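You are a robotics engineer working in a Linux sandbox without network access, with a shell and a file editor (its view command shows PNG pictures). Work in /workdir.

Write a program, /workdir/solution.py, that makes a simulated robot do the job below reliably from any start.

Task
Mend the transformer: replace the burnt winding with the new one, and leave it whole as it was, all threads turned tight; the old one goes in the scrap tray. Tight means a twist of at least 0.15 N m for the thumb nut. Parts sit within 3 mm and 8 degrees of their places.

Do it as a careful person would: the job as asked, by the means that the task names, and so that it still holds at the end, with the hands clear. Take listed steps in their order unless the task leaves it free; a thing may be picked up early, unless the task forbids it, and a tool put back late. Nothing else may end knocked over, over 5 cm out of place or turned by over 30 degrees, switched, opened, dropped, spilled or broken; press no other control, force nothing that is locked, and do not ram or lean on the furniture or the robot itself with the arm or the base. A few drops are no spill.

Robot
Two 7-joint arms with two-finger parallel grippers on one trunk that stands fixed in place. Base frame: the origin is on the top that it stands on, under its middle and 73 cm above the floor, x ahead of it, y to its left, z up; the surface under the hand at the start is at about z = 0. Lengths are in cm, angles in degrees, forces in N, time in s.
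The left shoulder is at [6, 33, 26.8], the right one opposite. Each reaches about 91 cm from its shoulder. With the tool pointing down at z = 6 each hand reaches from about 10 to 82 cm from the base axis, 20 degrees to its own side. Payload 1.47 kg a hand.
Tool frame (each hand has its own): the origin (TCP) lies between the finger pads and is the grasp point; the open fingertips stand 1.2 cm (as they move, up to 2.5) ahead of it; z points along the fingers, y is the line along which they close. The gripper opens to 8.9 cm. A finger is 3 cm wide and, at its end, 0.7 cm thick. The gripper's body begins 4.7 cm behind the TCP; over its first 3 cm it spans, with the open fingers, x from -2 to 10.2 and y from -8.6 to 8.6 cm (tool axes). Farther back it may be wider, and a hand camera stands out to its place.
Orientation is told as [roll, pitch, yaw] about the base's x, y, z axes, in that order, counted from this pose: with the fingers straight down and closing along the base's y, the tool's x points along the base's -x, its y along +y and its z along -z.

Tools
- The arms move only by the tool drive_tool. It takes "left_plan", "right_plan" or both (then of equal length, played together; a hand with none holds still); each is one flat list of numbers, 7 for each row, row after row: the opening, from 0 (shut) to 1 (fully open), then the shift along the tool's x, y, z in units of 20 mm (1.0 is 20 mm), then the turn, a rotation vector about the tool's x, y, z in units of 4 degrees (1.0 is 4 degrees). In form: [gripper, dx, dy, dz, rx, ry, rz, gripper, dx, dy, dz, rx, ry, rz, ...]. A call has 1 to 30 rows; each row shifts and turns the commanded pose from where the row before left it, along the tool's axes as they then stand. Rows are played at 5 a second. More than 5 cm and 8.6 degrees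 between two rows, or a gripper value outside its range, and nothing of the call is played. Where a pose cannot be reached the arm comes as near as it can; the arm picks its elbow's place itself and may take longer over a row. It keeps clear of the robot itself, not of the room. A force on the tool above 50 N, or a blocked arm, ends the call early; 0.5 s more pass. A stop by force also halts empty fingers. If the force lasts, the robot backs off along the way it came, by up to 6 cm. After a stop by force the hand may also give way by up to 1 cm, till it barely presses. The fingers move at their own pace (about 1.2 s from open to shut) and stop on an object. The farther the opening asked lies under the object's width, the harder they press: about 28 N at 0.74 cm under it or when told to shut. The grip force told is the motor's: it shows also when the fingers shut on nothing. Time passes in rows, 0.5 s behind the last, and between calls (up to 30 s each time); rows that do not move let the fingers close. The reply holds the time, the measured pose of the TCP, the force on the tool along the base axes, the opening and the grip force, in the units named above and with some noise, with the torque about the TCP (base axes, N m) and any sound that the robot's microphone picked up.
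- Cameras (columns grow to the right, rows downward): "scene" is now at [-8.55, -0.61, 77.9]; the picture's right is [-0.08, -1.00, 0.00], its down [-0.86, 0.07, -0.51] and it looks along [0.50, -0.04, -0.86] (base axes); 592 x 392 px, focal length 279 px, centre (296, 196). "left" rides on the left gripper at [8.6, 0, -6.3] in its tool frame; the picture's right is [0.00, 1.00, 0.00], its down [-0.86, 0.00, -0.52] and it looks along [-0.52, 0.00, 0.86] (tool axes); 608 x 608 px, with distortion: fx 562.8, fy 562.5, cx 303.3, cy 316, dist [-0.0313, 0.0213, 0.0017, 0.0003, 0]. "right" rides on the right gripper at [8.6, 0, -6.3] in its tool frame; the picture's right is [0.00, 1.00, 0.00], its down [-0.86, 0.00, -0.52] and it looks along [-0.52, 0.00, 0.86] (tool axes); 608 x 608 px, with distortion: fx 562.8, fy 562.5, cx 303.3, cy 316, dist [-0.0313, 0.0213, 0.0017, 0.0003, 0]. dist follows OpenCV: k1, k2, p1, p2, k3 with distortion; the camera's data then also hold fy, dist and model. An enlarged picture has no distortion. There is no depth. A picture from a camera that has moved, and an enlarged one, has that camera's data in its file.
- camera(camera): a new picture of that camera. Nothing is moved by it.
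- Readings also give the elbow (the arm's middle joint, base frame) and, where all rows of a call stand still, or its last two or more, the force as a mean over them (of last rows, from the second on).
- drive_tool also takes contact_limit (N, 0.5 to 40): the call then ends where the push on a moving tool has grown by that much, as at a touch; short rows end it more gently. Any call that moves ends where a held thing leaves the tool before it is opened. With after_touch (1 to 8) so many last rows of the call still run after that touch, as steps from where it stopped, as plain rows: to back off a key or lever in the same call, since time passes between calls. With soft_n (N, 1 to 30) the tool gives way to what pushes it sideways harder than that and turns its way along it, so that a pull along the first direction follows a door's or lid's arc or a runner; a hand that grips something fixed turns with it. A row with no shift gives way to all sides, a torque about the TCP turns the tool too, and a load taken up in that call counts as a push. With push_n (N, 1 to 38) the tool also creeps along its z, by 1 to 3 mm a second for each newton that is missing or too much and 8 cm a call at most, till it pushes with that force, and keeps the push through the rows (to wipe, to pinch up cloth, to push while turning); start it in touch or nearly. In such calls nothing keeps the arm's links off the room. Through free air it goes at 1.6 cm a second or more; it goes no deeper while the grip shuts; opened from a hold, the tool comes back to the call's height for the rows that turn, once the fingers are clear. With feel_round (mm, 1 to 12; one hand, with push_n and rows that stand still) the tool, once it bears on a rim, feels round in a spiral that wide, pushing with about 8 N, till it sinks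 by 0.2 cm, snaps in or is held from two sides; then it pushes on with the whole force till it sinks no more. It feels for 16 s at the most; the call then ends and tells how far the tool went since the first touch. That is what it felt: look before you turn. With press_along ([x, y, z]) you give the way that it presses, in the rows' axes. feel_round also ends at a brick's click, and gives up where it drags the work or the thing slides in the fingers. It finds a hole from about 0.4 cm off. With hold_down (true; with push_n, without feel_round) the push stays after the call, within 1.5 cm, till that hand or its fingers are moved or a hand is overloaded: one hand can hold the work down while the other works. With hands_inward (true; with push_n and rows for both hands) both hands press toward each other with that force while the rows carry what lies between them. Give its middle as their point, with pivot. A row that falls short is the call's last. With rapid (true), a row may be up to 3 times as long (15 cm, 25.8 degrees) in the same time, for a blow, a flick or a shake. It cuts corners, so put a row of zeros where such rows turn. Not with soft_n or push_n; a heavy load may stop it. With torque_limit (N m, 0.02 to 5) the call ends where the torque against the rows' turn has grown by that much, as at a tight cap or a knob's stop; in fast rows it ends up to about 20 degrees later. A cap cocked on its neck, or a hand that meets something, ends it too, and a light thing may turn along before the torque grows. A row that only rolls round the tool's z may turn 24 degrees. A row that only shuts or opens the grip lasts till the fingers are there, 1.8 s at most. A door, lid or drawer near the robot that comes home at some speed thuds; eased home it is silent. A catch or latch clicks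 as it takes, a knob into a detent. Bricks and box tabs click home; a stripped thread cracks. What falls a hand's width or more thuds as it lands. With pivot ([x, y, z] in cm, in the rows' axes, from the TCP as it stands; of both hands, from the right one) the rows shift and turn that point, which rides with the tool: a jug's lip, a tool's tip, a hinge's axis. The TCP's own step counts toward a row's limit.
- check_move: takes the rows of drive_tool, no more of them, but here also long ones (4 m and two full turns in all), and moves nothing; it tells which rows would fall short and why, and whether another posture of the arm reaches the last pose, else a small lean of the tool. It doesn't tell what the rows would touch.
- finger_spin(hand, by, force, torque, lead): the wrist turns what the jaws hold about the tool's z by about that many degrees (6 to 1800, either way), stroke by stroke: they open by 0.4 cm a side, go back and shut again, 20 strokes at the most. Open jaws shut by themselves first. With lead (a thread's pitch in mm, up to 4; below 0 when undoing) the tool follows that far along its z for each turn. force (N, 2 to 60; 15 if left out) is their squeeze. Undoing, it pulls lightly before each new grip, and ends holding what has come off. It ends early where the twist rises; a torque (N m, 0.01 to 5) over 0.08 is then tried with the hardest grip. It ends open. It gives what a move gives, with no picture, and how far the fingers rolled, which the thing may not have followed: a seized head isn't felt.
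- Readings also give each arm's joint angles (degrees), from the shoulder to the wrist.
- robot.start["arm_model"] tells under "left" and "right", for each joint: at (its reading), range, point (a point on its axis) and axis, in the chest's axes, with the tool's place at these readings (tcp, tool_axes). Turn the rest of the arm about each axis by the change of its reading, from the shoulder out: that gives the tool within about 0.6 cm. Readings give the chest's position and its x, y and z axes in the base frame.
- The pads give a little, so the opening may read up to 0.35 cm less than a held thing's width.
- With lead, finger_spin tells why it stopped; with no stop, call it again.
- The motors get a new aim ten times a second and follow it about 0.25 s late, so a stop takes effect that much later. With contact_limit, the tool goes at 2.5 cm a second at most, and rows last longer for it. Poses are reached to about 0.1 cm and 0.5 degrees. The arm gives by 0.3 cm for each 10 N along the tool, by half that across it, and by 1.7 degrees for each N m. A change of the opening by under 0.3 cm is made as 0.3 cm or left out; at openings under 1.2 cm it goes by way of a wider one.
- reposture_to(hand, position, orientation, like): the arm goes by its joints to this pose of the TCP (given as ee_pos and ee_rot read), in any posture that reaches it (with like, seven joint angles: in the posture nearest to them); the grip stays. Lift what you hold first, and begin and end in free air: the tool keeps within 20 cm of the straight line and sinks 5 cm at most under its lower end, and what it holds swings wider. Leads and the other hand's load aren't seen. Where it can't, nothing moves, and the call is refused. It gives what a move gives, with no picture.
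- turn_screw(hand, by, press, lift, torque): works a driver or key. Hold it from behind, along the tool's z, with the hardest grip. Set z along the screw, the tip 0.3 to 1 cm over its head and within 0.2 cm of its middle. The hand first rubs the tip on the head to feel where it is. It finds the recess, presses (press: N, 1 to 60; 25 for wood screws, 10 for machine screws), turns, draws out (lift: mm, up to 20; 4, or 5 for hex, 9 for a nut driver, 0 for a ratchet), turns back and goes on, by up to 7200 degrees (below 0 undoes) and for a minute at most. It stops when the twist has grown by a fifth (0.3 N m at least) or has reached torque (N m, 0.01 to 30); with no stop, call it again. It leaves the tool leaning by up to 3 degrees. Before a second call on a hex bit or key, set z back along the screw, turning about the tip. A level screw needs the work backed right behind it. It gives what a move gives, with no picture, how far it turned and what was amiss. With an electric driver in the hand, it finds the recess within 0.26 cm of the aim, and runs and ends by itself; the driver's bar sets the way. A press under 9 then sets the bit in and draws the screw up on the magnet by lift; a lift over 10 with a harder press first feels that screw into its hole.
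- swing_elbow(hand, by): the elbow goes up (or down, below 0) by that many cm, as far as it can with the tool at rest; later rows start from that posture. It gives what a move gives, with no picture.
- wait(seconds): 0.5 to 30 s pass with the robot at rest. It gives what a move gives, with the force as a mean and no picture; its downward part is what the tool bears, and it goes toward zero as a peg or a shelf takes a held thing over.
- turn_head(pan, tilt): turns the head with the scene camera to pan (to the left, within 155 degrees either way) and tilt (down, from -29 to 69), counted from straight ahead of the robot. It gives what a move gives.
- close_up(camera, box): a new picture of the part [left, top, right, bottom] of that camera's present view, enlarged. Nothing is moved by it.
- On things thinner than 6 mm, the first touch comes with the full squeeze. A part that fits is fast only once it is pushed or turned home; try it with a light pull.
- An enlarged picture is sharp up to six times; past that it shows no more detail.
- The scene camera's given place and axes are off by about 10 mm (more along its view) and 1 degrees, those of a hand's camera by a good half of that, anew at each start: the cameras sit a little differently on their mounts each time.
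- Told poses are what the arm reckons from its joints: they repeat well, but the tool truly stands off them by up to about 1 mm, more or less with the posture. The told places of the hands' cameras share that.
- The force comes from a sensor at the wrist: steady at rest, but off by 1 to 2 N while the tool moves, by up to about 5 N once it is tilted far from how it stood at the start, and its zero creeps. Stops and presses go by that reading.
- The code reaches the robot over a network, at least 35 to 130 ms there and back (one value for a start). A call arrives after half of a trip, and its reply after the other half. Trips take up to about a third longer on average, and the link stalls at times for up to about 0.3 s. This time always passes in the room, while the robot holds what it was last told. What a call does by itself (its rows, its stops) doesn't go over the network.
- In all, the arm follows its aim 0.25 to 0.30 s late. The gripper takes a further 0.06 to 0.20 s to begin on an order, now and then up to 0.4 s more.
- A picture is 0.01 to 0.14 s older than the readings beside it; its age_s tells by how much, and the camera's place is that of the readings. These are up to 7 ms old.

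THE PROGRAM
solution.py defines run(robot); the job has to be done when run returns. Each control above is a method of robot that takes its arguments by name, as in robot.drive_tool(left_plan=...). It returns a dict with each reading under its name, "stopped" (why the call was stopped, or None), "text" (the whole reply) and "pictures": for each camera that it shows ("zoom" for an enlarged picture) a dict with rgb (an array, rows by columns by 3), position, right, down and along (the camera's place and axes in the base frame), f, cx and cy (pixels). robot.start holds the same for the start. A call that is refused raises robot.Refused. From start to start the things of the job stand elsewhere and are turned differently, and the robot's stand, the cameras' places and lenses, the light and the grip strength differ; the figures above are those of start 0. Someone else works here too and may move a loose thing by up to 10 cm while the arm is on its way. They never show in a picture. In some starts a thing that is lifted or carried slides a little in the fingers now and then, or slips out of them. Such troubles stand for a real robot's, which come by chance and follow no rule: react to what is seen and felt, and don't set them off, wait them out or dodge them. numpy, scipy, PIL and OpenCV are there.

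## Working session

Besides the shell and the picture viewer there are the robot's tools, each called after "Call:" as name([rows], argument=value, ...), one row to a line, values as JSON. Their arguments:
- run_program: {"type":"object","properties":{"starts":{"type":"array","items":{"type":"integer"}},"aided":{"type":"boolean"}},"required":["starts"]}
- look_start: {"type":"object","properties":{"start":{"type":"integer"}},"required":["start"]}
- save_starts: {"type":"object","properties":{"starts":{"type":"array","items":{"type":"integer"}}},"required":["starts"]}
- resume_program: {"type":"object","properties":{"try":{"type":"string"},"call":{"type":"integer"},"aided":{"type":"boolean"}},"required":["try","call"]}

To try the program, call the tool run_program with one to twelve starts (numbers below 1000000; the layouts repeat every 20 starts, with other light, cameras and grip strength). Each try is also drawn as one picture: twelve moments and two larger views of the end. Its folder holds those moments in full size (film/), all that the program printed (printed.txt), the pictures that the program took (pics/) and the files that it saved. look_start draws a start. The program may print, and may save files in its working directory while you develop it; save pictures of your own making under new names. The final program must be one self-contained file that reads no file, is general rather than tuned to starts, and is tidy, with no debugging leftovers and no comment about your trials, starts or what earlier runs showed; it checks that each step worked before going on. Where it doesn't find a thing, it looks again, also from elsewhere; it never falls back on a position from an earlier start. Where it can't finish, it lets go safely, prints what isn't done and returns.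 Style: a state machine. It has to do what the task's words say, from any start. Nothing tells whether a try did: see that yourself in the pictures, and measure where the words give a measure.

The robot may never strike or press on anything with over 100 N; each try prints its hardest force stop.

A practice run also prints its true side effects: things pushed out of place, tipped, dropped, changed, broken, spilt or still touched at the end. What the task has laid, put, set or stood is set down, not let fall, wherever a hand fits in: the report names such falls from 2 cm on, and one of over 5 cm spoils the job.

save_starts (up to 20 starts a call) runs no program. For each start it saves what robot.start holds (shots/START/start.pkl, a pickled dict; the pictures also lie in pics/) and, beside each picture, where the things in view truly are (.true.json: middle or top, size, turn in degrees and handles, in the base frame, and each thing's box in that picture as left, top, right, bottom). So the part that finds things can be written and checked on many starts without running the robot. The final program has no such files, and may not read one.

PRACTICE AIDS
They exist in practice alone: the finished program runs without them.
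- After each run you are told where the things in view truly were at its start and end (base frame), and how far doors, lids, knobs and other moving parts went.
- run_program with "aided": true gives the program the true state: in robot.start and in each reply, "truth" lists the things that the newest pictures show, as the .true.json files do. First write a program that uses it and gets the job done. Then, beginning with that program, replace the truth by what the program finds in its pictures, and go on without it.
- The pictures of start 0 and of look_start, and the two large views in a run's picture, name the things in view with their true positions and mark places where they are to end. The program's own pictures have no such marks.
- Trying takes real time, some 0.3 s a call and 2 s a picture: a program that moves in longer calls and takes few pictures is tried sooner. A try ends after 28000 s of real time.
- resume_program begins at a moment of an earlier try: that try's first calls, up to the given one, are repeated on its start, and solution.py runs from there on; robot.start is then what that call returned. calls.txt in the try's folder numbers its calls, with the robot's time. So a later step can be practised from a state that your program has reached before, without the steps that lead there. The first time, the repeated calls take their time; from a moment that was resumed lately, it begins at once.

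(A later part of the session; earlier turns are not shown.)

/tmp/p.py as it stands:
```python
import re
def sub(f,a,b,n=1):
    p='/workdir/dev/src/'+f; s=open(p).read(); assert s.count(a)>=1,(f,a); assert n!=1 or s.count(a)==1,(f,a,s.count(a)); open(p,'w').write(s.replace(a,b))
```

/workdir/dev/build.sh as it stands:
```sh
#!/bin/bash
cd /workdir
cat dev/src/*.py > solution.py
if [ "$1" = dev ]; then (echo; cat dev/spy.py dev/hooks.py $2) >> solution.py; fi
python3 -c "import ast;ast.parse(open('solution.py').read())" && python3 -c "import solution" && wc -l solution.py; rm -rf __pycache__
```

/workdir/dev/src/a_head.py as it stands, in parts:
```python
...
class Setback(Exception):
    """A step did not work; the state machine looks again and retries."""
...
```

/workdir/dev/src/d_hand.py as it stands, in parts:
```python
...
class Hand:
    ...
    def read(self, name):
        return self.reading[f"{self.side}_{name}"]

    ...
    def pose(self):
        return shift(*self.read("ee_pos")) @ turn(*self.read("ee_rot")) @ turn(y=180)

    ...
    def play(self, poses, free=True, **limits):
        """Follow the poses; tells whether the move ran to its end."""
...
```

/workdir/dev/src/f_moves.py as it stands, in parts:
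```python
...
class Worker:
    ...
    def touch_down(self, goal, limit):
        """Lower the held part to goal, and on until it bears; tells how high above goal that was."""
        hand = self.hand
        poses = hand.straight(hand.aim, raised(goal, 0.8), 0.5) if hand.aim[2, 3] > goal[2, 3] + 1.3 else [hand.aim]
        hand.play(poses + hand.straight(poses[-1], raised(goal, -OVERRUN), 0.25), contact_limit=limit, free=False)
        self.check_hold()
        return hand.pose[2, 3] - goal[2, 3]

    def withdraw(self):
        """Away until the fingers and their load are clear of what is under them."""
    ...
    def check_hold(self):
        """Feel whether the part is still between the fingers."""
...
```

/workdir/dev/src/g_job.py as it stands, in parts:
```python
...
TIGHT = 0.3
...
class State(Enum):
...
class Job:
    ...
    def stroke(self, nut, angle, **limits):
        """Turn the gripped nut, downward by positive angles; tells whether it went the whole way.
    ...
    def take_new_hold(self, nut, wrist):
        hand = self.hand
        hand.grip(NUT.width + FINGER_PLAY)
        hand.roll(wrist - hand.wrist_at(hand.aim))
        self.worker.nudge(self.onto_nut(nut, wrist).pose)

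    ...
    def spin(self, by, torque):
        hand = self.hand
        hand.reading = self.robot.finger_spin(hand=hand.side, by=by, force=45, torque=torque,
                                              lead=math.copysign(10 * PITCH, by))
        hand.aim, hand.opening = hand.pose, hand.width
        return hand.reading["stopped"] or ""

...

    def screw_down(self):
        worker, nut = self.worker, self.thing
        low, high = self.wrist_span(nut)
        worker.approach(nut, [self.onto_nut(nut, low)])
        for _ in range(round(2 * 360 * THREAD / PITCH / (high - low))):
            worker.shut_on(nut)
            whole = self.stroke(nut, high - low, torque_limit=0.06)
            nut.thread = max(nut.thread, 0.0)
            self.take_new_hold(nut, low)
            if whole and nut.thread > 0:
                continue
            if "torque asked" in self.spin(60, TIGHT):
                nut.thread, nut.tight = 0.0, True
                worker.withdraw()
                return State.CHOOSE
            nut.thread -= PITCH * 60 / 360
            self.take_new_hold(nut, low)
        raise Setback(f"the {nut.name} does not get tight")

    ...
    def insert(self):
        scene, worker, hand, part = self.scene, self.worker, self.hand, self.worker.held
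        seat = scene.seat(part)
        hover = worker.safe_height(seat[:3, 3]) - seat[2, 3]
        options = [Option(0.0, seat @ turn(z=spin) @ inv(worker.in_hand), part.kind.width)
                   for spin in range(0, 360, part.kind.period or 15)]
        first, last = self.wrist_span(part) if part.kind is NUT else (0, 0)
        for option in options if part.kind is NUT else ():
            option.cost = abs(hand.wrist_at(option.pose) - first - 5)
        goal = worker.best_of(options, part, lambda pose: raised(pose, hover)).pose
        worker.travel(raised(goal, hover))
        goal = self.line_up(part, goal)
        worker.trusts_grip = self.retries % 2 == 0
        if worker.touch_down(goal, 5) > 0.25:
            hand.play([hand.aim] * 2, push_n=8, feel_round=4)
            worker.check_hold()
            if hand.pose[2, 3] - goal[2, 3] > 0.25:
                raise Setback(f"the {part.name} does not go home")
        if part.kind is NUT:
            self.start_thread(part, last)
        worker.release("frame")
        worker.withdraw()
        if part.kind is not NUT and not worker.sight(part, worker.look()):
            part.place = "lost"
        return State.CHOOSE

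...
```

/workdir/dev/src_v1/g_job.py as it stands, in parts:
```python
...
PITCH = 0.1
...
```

```bash
cd /workdir; cat runs/02[6-9]_start*/log.txt | awk '/^== /{s=$2} /# touch/{print s,$3,$4,$NF}' | awk '{k=$1" "$2" "$3; n[k]++; if(!(k in lo)||$NF<lo[k])lo[k]=$NF; if(!(k in hi)||$NF>hi[k])hi[k]=$NF} END{for(k in n)print k,n[k],lo[k],hi[k]}' | sort; grep -c feel_round runs/029_start*/log.txt; cat > /tmp/e.py <<'EOF'
exec(open('/tmp/p.py').read())
sub('g_job.py','''    def screw_down(self):
        worker, nut = self.worker, self.thing
''','''    def tighten(self, nut, wrist):
        """Turn the nut with a hard grip; tells whether the twist rose to well over what counts as tight."""
        self.take_new_hold(nut, wrist)
        tight = "torque asked" in self.spin(60, TIGHT)
        nut.thread = max(0.0, nut.thread - (0 if tight else PITCH * 60 / 360))
        return tight

    def screw_down(self):
        worker, nut = self.worker, self.thing
''')
sub('g_job.py','''            whole = self.stroke(nut, high - low, torque_limit=0.06)
            nut.thread = max(nut.thread, 0.0)
            self.take_new_hold(nut, low)
            if whole and nut.thread > 0:
                continue
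            if "torque asked" in self.spin(60, TIGHT):
                nut.thread, nut.tight = 0.0, True
                worker.withdraw()
                return State.CHOOSE
            nut.thread -= PITCH * 60 / 360
            self.take_new_hold(nut, low)
''','''            running = self.stroke(nut, high - low, torque_limit=0.06) and nut.thread > 0
            nut.thread = max(nut.thread, 0.0)
            if not running and all(self.tighten(nut, low) for _ in range(2)):
                nut.thread, nut.tight = 0.0, True
                worker.withdraw()
                return State.CHOOSE
            self.take_new_hold(nut, low)
''')
sub('g_job.py','''        if worker.touch_down(goal, 5) > 0.25:
            hand.play([hand.aim] * 2, push_n=8, feel_round=4)
            worker.check_hold()
            if hand.pose[2, 3] - goal[2, 3] > 0.25:
                raise Setback(f"the {part.name} does not go home")
''','''        if worker.touch_down(goal, 5) > 0.25:
            hand.play([hand.aim] * 2, push_n=8, feel_round=4)
            worker.check_hold()
        if not -0.45 < hand.pose[2, 3] - goal[2, 3] <= 0.25:
            raise Setback(f"the {part.name} does not come to rest on its seat")
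''')
EOF
python3 /tmp/e.py; sed -i "s/^DROP=.*/DROP=dict(rows=(6,24),chance=0.55,most=1,total=5,names=None)/" dev/dropper.py; dev/build.sh dev dev/dropper.py
```

```text
insert clamp bar 19 -0.11 0.13
insert collar above 20 -0.00 0.07
insert first thumb 27 -0.65 0.02
insert new winding 19 0.00 0.13
insert second thumb 18 -0.09 0.25
insert upper core 20 0.01 0.19
set_down burnt winding 21 -0.12 0.32
set_down clamp bar 17 -0.24 0.09
set_down collar above 18 -0.09 0.07
set_down first thumb 36 -0.43 0.21
set_down second thumb 37 -0.06 0.09
set_down upper core 41 -0.15 0.34
runs/029_start46/log.txt:0
runs/029_start48/log.txt:1
runs/029_start49/log.txt:0
runs/029_start50/log.txt:0
runs/029_start51/log.txt:0
runs/029_start52/log.txt:0
runs/029_start55/log.txt:1
runs/029_start57/log.txt:0
2087 solution.py
```

Call:
run_program(starts=[43,68,60,66,71,74,77], aided=true)

```text
start 43: the program ran to its end; ended at 4547 s after 1544 calls; force stops 0; side effects: none; picture: runs/032_start43/film.png
truly, at the start (base frame, cm): copper coil middle [30.8, 10.2, 5.1], turned -90.0 degrees; new winding middle [38.4, -9.3, 1.7], turned -91.0 degrees; red insulating collar middle [30.8, 5.8, 6.3], turned -90.0 degrees; clamp bar middle [30.8, 8.0, 9.1], turned -90.0 degrees; thumb nut middle [30.8, 14.0, 10.3], turned -90.0 degrees; thumb nut middle [30.8, 2.0, 10.3], turned -90.0 degrees; burnt winding middle [30.8, 5.8, 5.1], turned -90.0 degrees; leaflet middle [56.0, 19.8, 13.3], turned -105.0 degrees; transformer frame middle [30.8, 8.0, 5.3], turned -90.0 degrees; scrap tray middle [14.7, -1.9, 1.3], turned -169.0 degrees
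truly, at the end (base frame, cm): copper coil middle [30.7, 10.2, 5.1], turned -91.0 degrees; new winding middle [30.8, 5.8, 5.1], turned -90.0 degrees; red insulating collar middle [30.8, 5.8, 6.3], turned 148.0 degrees; upper ferrite core middle [30.8, 7.9, 6.8], turned -90.0 degrees; clamp bar middle [20.2, 11.8, 1.0], turned -87.0 degrees; thumb nut middle [17.5, 13.4, 0.7], turned -141.0 degrees; thumb nut middle [29.1, -6.9, 0.7], turned -113.0 degrees; burnt winding middle [14.8, -1.9, 2.1], turned -134.0 degrees; scrap top [14.7, -1.9, 0.4], turned -169.0 degrees; scrap tray middle [14.7, -1.9, 1.3], turned -169.0 degrees; transformer frame middle [30.8, 8.0, 5.3], turned -90.0 degrees
set_down: the burnt winding slipped out
pick: the new winding is not where it was
insert: the new winding slipped out
insert: the collar slipped out
insert: the upper core slipped out
insert: the clamp bar slipped out
search: the clamp bar is not to be seen
search: the clamp bar is not to be seen
search: the clamp bar is not to be seen
search: the clamp bar is not to be seen
search: the clamp bar is not to be seen
search: the clamp bar is not to be seen
search: the clamp bar is not to be seen
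search: the clamp bar is not to be seen
Not done: the clamp bar is not on the frame; the first thumb nut is not on the frame; the second thumb nut is not on the frame; the first thumb nut is not known to be tight; the second thumb nut is not known to be tight

start 68: the program ran to its end; ended at 1345 s after 796 calls; force stops 0; side effects: none; picture: runs/032_start68/film.png
truly, at the start (base frame, cm): copper coil middle [30.8, 10.2, 5.1], turned -90.0 degrees; new winding middle [12.9, -1.8, 1.7], turned -132.0 degrees; red insulating collar middle [30.8, 5.8, 6.3], turned -90.0 degrees; upper ferrite core middle [30.8, 8.0, 6.8], turned -90.0 degrees; clamp bar middle [30.8, 8.0, 9.1], turned -90.0 degrees; thumb nut middle [30.8, 14.0, 10.3], turned -90.0 degrees; thumb nut middle [30.8, 2.0, 10.3], turned -90.0 degrees; burnt winding middle [30.8, 5.8, 5.1], turned -90.0 degrees; scrap top [33.8, -15.6, 0.4], turned -120.0 degrees; transformer frame middle [30.8, 8.0, 5.3], turned -90.0 degrees; scrap tray middle [33.8, -15.6, 1.3], turned -120.0 degrees; leaflet middle [60.5, 9.3, 13.3], turned -87.0 degrees; white top cap middle [30.8, -40.0, 0.9], turned 90.0 degrees; green valve middle [36.6, -47.0, 5.4], turned -45.0 degrees
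truly, at the end (base frame, cm): copper coil middle [30.7, 10.2, 5.1], turned -92.0 degrees; new winding middle [30.7, 5.8, 5.1], turned 116.0 degrees; red insulating collar middle [30.8, 5.8, 6.3], turned -98.0 degrees; upper ferrite core middle [30.8, 8.0, 6.8], turned -90.0 degrees; clamp bar middle [30.7, 8.1, 9.1], turned 90.0 degrees; thumb nut middle [30.8, 14.0, 10.3], turned 26.0 degrees; thumb nut middle [30.8, 2.0, 10.3], turned -83.0 degrees; burnt winding middle [33.8, -15.6, 2.1], turned -105.0 degrees; scrap top [33.9, -15.6, 0.4], turned -120.0 degrees; transformer frame middle [30.8, 8.0, 5.3], turned -90.0 degrees; leaflet middle [60.5, 9.3, 13.3], turned -87.0 degrees; scrap tray middle [33.9, -15.6, 1.3], turned -120.0 degrees
set_down: the second thumb nut slipped out
set_down: the clamp bar slipped out
set_down: the upper core slipped out
insert: the new winding slipped out
insert: the collar slipped out
pick: the hand met something
pick: the first thumb nut is not where it was

start 60: the program ran to its end; ended at 937 s after 494 calls; force stops 0; side effects: none; picture: runs/032_start60/film.png
truly, at the start (base frame, cm): copper coil middle [15.8, 5.2, 5.1], turned -90.0 degrees; red insulating collar middle [15.8, 0.8, 6.3], turned -90.0 degrees; upper ferrite core middle [15.8, 3.0, 6.8], turned -90.0 degrees; clamp bar middle [15.8, 3.0, 9.1], turned -90.0 degrees; thumb nut middle [15.8, 9.0, 10.3], turned -90.0 degrees; thumb nut middle [15.8, -3.0, 10.3], turned -90.0 degrees; burnt winding middle [15.8, 0.8, 5.1], turned -90.0 degrees; scrap top [26.6, -27.9, 0.4], turned -103.0 degrees; leaflet middle [38.6, 9.5, 13.3], turned -77.0 degrees; scrap tray middle [26.6, -27.9, 1.3], turned -103.0 degrees; valve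 stand middle [18.3, -55.0, 1.2], turned -90.0 degrees
truly, at the end (base frame, cm): copper coil middle [15.8, 5.2, 5.1], turned -90.0 degrees; red insulating collar middle [15.8, 0.8, 6.3], turned -90.0 degrees; upper ferrite core middle [15.8, 3.0, 6.8], turned -90.0 degrees; clamp bar middle [41.4, -27.3, 1.0], turned -85.0 degrees; thumb nut middle [15.1, 19.1, 0.7], turned -72.0 degrees; burnt winding middle [15.8, 0.8, 5.1], turned -90.0 degrees; scrap top [26.6, -27.9, 0.4], turned -103.0 degrees; black valve middle [24.8, -58.0, 6.3], turned -105.0 degrees; green valve middle [21.6, -52.0, 5.4], turned -45.0 degrees; red valve middle [18.3, -58.0, 4.6], turned -80.0 degrees; red valve middle [15.0, -52.0, 4.6], turned -130.0 degrees; red valve middle [11.8, -58.0, 4.6], turned -65.0 degrees; valve stand middle [18.3, -55.0, 1.2], turned -90.0 degrees; white top cap middle [15.8, -45.0, 0.9], turned 90.0 degrees; leaflet middle [48.2, -78.0, 13.3], turned -90.0 degrees; valve chassis middle [17.3, -78.0, 3.7], turned -90.0 degrees
set_down: the second thumb nut slipped out
set_down: the clamp bar slipped out
pick: no way to the place for the clamp bar
pick: no way to the place for the clamp bar
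pick: no way to the place for the clamp bar
pick: no way to the place for the clamp bar
pick: no way to the place for the clamp bar
pick: no way to the place for the clamp bar
pick: no way to the place for the clamp bar
pick: no way to the place for the clamp bar
Not done: the burnt winding is not in the tray; the new winding is not on the frame; the clamp bar is not on the frame; the first thumb nut is not on the frame; the second thumb nut is not on the frame; the first thumb nut is not known to be tight; the second thumb nut is not known to be tight

start 66: the program ran to its end; ended at 1680 s after 1008 calls; force stops 0; side effects: none; picture: runs/032_start66/film.png
truly, at the start (base frame, cm): copper coil middle [25.8, 15.2, 5.1], turned -90.0 degrees; new winding middle [19.4, -5.6, 1.7], turned 9.0 degrees; red insulating collar middle [25.8, 10.8, 6.3], turned -90.0 degrees; upper ferrite core middle [25.8, 13.0, 6.8], turned -90.0 degrees; clamp bar middle [25.8, 13.0, 9.1], turned -90.0 degrees; thumb nut middle [25.8, 19.0, 10.3], turned -90.0 degrees; thumb nut middle [25.8, 7.0, 10.3], turned -90.0 degrees; burnt winding middle [25.8, 10.8, 5.1], turned -90.0 degrees; scrap top [23.2, -16.6, 0.4], turned -79.0 degrees; leaflet middle [49.4, 12.3, 13.3], turned -78.0 degrees; scrap tray middle [23.2, -16.6, 1.3], turned -79.0 degrees; transformer frame middle [25.8, 13.0, 5.3], turned -90.0 degrees; white top cap middle [25.8, -35.0, 0.9], turned 90.0 degrees
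truly, at the end (base frame, cm): copper coil middle [25.8, 15.2, 5.1], turned -90.0 degrees; new winding middle [25.8, 10.8, 5.1], turned -19.0 degrees; red insulating collar middle [25.7, 10.8, 6.3], turned 124.0 degrees; upper ferrite core middle [25.7, 12.9, 6.8], turned -90.0 degrees; clamp bar middle [25.8, 13.0, 9.1], turned -91.0 degrees; thumb nut middle [25.8, 18.9, 10.3], turned -25.0 degrees; thumb nut middle [25.7, 6.9, 10.3], turned -50.0 degrees; burnt winding middle [23.2, -16.8, 2.1], turned 158.0 degrees; scrap top [23.2, -16.6, 0.4], turned -79.0 degrees; transformer frame middle [25.7, 12.9, 5.3], turned -91.0 degrees; leaflet middle [49.4, 12.3, 13.3], turned -78.0 degrees; scrap tray middle [23.2, -16.6, 1.3], turned -79.0 degrees
set_down: the second thumb nut slipped out
pick: the fingers did not get the second thumb nut
pick: the second thumb nut is not where it was
set_down: the collar slipped out
set_down: the burnt winding slipped out
pick: the upper core slipped out
insert: the first thumb nut slipped out
insert: the second thumb nut slipped out

start 71: the program ran to its end; ended at 843 s after 496 calls; force stops 0; side effects: none; picture: runs/032_start71/film.png
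truly, at the start (base frame, cm): copper coil middle [30.8, 10.2, 5.1], turned -90.0 degrees; new winding middle [28.0, -10.9, 1.7], turned -21.0 degrees; red insulating collar middle [30.8, 5.8, 6.3], turned -90.0 degrees; upper ferrite core middle [30.8, 8.0, 6.8], turned -90.0 degrees; clamp bar middle [30.8, 8.0, 9.1], turned -90.0 degrees; thumb nut middle [30.8, 14.0, 10.3], turned -90.0 degrees; thumb nut middle [30.8, 2.0, 10.3], turned -90.0 degrees; burnt winding middle [30.8, 5.8, 5.1], turned -90.0 degrees; leaflet middle [55.5, 15.1, 13.3], turned -86.0 degrees; transformer frame middle [30.8, 8.0, 5.3], turned -90.0 degrees
truly, at the end (base frame, cm): copper coil middle [30.8, 10.2, 5.1], turned -90.0 degrees; red insulating collar middle [30.8, 5.8, 6.3], turned -90.0 degrees; upper ferrite core middle [30.8, 8.0, 6.8], turned -90.0 degrees; clamp bar middle [30.8, 8.0, 9.1], turned -90.0 degrees; thumb nut middle [56.8, -19.1, 0.7], turned -165.0 degrees; thumb nut middle [5.1, 7.1, 1.3], turned 51.0 degrees; burnt winding middle [30.8, 5.8, 5.1], turned -90.0 degrees; scrap top [13.7, -9.5, 0.4], turned -145.0 degrees; scrap tray middle [13.7, -9.5, 1.3], turned -145.0 degrees; transformer frame middle [30.8, 8.0, 5.3], turned -90.0 degrees
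set_down: the second thumb nut slipped out
set_down: the first thumb nut slipped out
pick: no way to the place for the first thumb nut
pick: no way to the place for the first thumb nut
pick: no way to the place for the first thumb nut
pick: no way to the place for the first thumb nut
pick: no way to the place for the first thumb nut
pick: no way to the place for the first thumb nut
pick: no way to the place for the first thumb nut
pick: no way to the place for the first thumb nut
Not done: the burnt winding is not in the tray; the new winding is not on the frame; the first thumb nut is not on the frame; the second thumb nut is not on the frame; the first thumb nut is not known to be tight; the second thumb nut is not known to be tight

start 74: the program ran to its end; ended at 1650 s after 1007 calls; force stops 0; side effects: none; picture: runs/032_start74/film.png
truly, at the start (base frame, cm): copper coil middle [20.8, 20.2, 5.1], turned -90.0 degrees; new winding middle [6.5, 11.6, 1.7], turned 142.0 degrees; red insulating collar middle [20.8, 15.8, 6.3], turned -90.0 degrees; upper ferrite core middle [20.8, 18.0, 6.8], turned -90.0 degrees; clamp bar middle [20.8, 18.0, 9.1], turned -90.0 degrees; thumb nut middle [20.8, 24.0, 10.3], turned -90.0 degrees; thumb nut middle [20.8, 12.0, 10.3], turned -90.0 degrees; burnt winding middle [20.8, 15.8, 5.1], turned -90.0 degrees; scrap top [19.2, -15.8, 0.4], turned -97.0 degrees; leaflet middle [46.8, 17.7, 13.3], turned -83.0 degrees; transformer frame middle [20.8, 18.0, 5.3], turned -90.0 degrees
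truly, at the end (base frame, cm): copper coil middle [20.6, 21.0, 5.1], turned -88.0 degrees; new winding middle [20.7, 16.6, 5.1], turned 113.0 degrees; red insulating collar middle [20.7, 16.5, 6.3], turned 50.0 degrees; upper ferrite core middle [20.6, 18.7, 6.8], turned -88.0 degrees; clamp bar middle [20.7, 18.8, 9.1], turned -89.0 degrees; thumb nut middle [20.5, 24.8, 10.3], turned 15.0 degrees; thumb nut middle [20.8, 12.8, 10.3], turned 76.0 degrees; burnt winding middle [19.1, -15.9, 2.1], turned -66.0 degrees; scrap top [19.2, -15.8, 0.4], turned -97.0 degrees; transformer frame middle [20.6, 18.8, 5.3], turned -89.0 degrees; leaflet middle [46.8, 17.7, 13.3], turned -83.0 degrees
set_down: the second thumb nut slipped out
set_down: the first thumb nut slipped out
set_down: the first thumb nut slipped out
set_down: the clamp bar slipped out
set_down: the upper core slipped out
insert: the collar slipped out
pick: the upper core slipped out
insert: the arm fell short
recover: the second thumb nut slipped out
pick: the second thumb nut is caught

start 77: the program ran to its end; ended at 1330 s after 734 calls; force stops 0; side effects: none; picture: runs/032_start77/film.png
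truly, at the start (base frame, cm): copper coil middle [20.8, 0.2, 5.1], turned -90.0 degrees; new winding middle [4.7, -13.1, 1.7], turned -177.0 degrees; red insulating collar middle [20.8, -4.2, 6.3], turned -90.0 degrees; upper ferrite core middle [20.8, -2.0, 6.8], turned -90.0 degrees; clamp bar middle [20.8, -2.0, 9.1], turned -90.0 degrees; thumb nut middle [20.8, 4.0, 10.3], turned -90.0 degrees; thumb nut middle [20.8, -8.0, 10.3], turned -90.0 degrees; burnt winding middle [20.8, -4.2, 5.1], turned -90.0 degrees; scrap top [25.9, -23.5, 0.4], turned 163.0 degrees; leaflet middle [47.8, 7.7, 13.3], turned -78.0 degrees; scrap tray middle [25.9, -23.5, 1.3], turned 163.0 degrees; transformer frame middle [20.8, -2.0, 5.3], turned -90.0 degrees
truly, at the end (base frame, cm): copper coil middle [20.8, 0.2, 5.1], turned -90.0 degrees; new winding middle [20.8, -4.2, 5.1], turned 145.0 degrees; red insulating collar middle [20.7, -4.3, 6.3], turned 179.0 degrees; upper ferrite core middle [20.7, -2.0, 6.8], turned -91.0 degrees; clamp bar middle [20.9, -1.9, 9.1], turned -90.0 degrees; thumb nut middle [20.8, 4.0, 10.3], turned -88.0 degrees; thumb nut middle [20.8, -8.0, 10.3], turned 112.0 degrees; burnt winding middle [26.0, -23.5, 2.1], turned -175.0 degrees; scrap top [25.9, -23.5, 0.4], turned 163.0 degrees; transformer frame middle [20.8, -2.0, 5.3], turned -90.0 degrees; leaflet middle [47.8, 7.7, 13.3], turned -78.0 degrees; scrap tray middle [25.9, -23.5, 1.3], turned 163.0 degrees
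set_down: the first thumb nut slipped out
set_down: the clamp bar slipped out
set_down: the collar slipped out
set_down: the burnt winding slipped out
insert: the clamp bar slipped out
```

```bash
cd /workdir; f(){ grep -nE '^(==|!!|@@)|# (best|candidates|grip|touch)' $1/log.txt | cut -c1-260; }; f runs/032_start43 | awk '/drop \(.clamp bar/{p=1} p' | head -24; echo; f runs/032_start60 | awk '/drop \(.clamp bar/{p=1} p' | head -14;  echo; f runs/032_start71 | awk '/drop \(.first/{p=1} p' | head -14
```

```text
585:@@ drop ('clamp bar', True)
590:!! setback the clamp bar slipped out
591:== recover clamp bar call=450 real=452
594:== search clamp bar call=452 real=453
608:   # candidates clamp bar 77.3s [0.67, 0.66, 0.64, 0.62, 0.57, 0.57] ['clamp bar mid=[47.33,7.39,8.15] yaw=91.8 lean=49.2 TRUE [20.2, 11.8, 1.0] yaw=-87.0 tilt=90 err=[27.13,-4.41,7.15]']
622:   # candidates clamp bar 3.3s [0.76, 0.74, 0.5, 0.3, 0.3, 0.29] ['clamp bar mid=[10.70,30.73,0.51] yaw=51.0 lean=0.0 TRUE [20.2, 11.8, 1.0] yaw=-87.0 tilt=90 err=[-9.50,18.93,-0.49]']
627:   # candidates clamp bar 0.0s [0.0] []
643:   # candidates clamp bar 74.2s [0.57, 0.57, 0.53, 0.53, 0.53, 0.52] ['clamp bar mid=[47.96,0.53,2.98] yaw=160.6 lean=25.2 TRUE [20.2, 11.8, 1.0] yaw=-87.0 tilt=90 err=[27.76,-11.27,1.98]']
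657:   # candidates clamp bar 118.4s [0.51, 0.51, 0.49, 0.48, 0.46, 0.46] ['clamp bar mid=[44.52,10.79,1.00] yaw=76.7 lean=90.0 TRUE [20.2, 11.8, 1.0] yaw=-87.0 tilt=90 err=[24.32,-1.01,0.00]']
667:   # candidates clamp bar 31.8s [0.65, 0.65, 0.65, 0.65, 0.65, 0.65] ['clamp bar mid=[1.25,-30.83,0.50] yaw=13.4 lean=0.0 TRUE [20.2, 11.8, 1.0] yaw=-87.0 tilt=90 err=[-18.95,-42.63,-0.50]']
681:   # candidates clamp bar 53.6s [0.45, 0.41, 0.4, 0.4, 0.39, 0.37] ['clamp bar mid=[2.55,-36.83,1.81] yaw=136.1 lean=89.7 TRUE [20.2, 11.8, 1.0] yaw=-87.0 tilt=90 err=[-17.65,-48.63,0.81]']
692:   # candidates clamp bar 42.0s [0.47, 0.46, 0.42, 0.4, 0.38, 0.37] ['clamp bar mid=[37.38,-49.72,1.01] yaw=124.5 lean=90.1 TRUE [20.2, 11.8, 1.0] yaw=-87.0 tilt=90 err=[17.18,-61.52,0.01]']
705:!! setback the clamp bar is not to be seen
706:== recover clamp bar call=551 real=1017
723:== search clamp bar call=567 real=1027
737:   # candidates clamp bar 67.9s [0.67, 0.64, 0.63, 0.63, 0.6, 0.58] ['clamp bar mid=[48.93,5.84,5.55] yaw=92.3 lean=55.4 TRUE [20.2, 11.8, 1.0] yaw=-87.0 tilt=90 err=[28.73,-5.96,4.55]']
751:   # candidates clamp bar 90.7s [0.48, 0.48, 0.47, 0.45, 0.45, 0.45] ['clamp bar mid=[44.34,8.37,2.07] yaw=72.2 lean=50.6 TRUE [20.2, 11.8, 1.0] yaw=-87.0 tilt=90 err=[24.14,-3.43,1.07]']
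756:   # candidates clamp bar 0.0s [0.0] []
773:   # candidates clamp bar 61.2s [0.61, 0.61, 0.59, 0.56, 0.55, 0.54] ['clamp bar mid=[44.29,8.35,0.72] yaw=74.3 lean=3.9 TRUE [20.2, 11.8, 1.0] yaw=-87.0 tilt=90 err=[24.09,-3.45,-0.28]']
786:   # candidates clamp bar 44.7s [0.54, 0.54, 0.54, 0.4, 0.39, 0.38] []
797:   # candidates clamp bar 70.8s [0.62, 0.56, 0.55, 0.55, 0.54, 0.52] ['clamp bar mid=[44.75,8.09,2.08] yaw=68.5 lean=37.4 TRUE [20.2, 11.8, 1.0] yaw=-87.0 tilt=90 err=[24.55,-3.71,1.08]']
811:   # candidates clamp bar 6.5s [0.74, 0.5, 0.42, 0.42, 0.4, 0.39] ['clamp bar mid=[10.34,33.13,0.50] yaw=57.1 lean=0.0 TRUE [20.2, 11.8, 1.0] yaw=-87.0 tilt=90 err=[-9.86,21.33,-0.50]']
816:   # candidates clamp bar 0.0s [0.0] []
830:   # candidates clamp bar 41.2s [0.52, 0.45, 0.39, 0.39, 0.38, 0.37] ['clamp bar mid=[4.05,35.50,1.00] yaw=166.2 lean=89.9 TRUE [20.2, 11.8, 1.0] yaw=-87.0 tilt=90 err=[-16.15,23.70,-0.00]']

277:@@ drop ('clamp bar', False)
282:!! setback the clamp bar slipped out
283:== recover clamp bar call=240 real=254
286:== search clamp bar call=242 real=255
299:   # candidates clamp bar 128.3s [0.51, 0.49, 0.49, 0.48, 0.48, 0.47] ['clamp bar mid=[4.24,-26.80,1.18] yaw=167.0 lean=87.1 TRUE [41.4, -27.3, 1.0] yaw=-85.0 tilt=90 err=[-37.16,0.50,0.18]']
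316:   # candidates clamp bar 49.4s [0.56, 0.56, 0.52, 0.52, 0.52, 0.52] ['clamp bar mid=[-2.86,-31.49,3.42] yaw=28.0 lean=85.9 TRUE [41.4, -27.3, 1.0] yaw=-85.0 tilt=90 err=[-44.26,-4.19,2.42]']
329:   # candidates clamp bar 93.1s [0.4, 0.39, 0.38, 0.38, 0.37, 0.37] []
340:   # candidates clamp bar 33.8s [0.46, 0.42, 0.39, 0.39, 0.38, 0.38] ['clamp bar mid=[45.80,-74.55,0.49] yaw=161.6 lean=0.1 TRUE [41.4, -27.3, 1.0] yaw=-85.0 tilt=90 err=[4.40,-47.25,-0.51]']
345:   # candidates clamp bar 0.0s [0.0] []
354:   # candidates clamp bar 26.0s [0.64, 0.6, 0.57, 0.57, 0.52, 0.51] ['clamp bar mid=[11.73,-51.15,1.00] yaw=2.8 lean=90.0 TRUE [41.4, -27.3, 1.0] yaw=-85.0 tilt=90 err=[-29.67,-23.85,0.00]']
365:   # candidates clamp bar 42.3s [0.4, 0.37, 0.37, 0.36, 0.36, 0.36] []
374:   # candidates clamp bar 41.2s [0.57, 0.56, 0.55, 0.55, 0.55, 0.54] ['clamp bar mid=[39.03,-64.25,1.52] yaw=89.9 lean=89.0 TRUE [41.4, -27.3, 1.0] yaw=-85.0 tilt=90 err=[-2.37,-36.95,0.52]']
379:   # candidates clamp bar 0.0s [0.0] []
392:== pick clamp bar call=338 real=871

355:@@ drop ('first thumb nut', False)
360:!! setback the first thumb nut slipped out
361:== recover first thumb nut call=306 real=338
364:== search first thumb nut call=308 real=339
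378:   # candidates first thumb nut 1.9s [0.82, 0.81, 0.66, 0.45, 0.42, 0.41] ['first thumb nut mid=[5.04,7.14,1.27] yaw=-128.9 lean=90.0 TRUE [5.1, 7.1, 1.3] yaw=51.0 tilt=90 err=[-0.06,0.04,-0.03]']
392:   # candidates first thumb nut 1.8s [0.81, 0.81, 0.67, 0.43, 0.42, 0.41] ['first thumb nut mid=[5.05,7.19,1.27] yaw=-129.0 lean=90.0 TRUE [5.1, 7.1, 1.3] yaw=51.0 tilt=90 err=[-0.05,0.09,-0.03]']
393:== pick first thumb nut call=332 real=367
398:!! setback no way to the place for the first thumb nut
399:== recover first thumb nut call=336 real=373
416:== pick first thumb nut call=352 real=384
421:!! setback no way to the place for the first thumb nut
422:== recover first thumb nut call=356 real=390
439:== pick first thumb nut call=372 real=401
444:!! setback no way to the place for the first thumb nut
```

```bash
cd /workdir; ls; ls dev dev/src; wc -l dev/src/*.py
```

```text
dev
log.txt
pics
runs
shots
solution.py
start0
dev:
base.py
build.sh
dropper.py
dump.py
e1.py
e10.py
e11.py
e2.py
e3.py
e4.py
e5.py
e6.py
e7.py
e8.py
e9.py
ev.sh
h6.py
hooks.py
mont.py
mounts.pkl
pl.py
shapefit.py
spy.py
src
src_v1
t10.py
t11.py
t4.py
t5.py
t6.py
t7.py
t8.py
t9.py
vt.py
x_collect.py

dev/src:
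a_head.py
b_shapes.py
c_sight.py
d_hand.py
e_scene.py
f_moves.py
g_job.py
  139 dev/src/a_head.py
  247 dev/src/b_shapes.py
  314 dev/src/c_sight.py
  139 dev/src/d_hand.py
  265 dev/src/e_scene.py
  345 dev/src/f_moves.py
  532 dev/src/g_job.py
 1981 total
```

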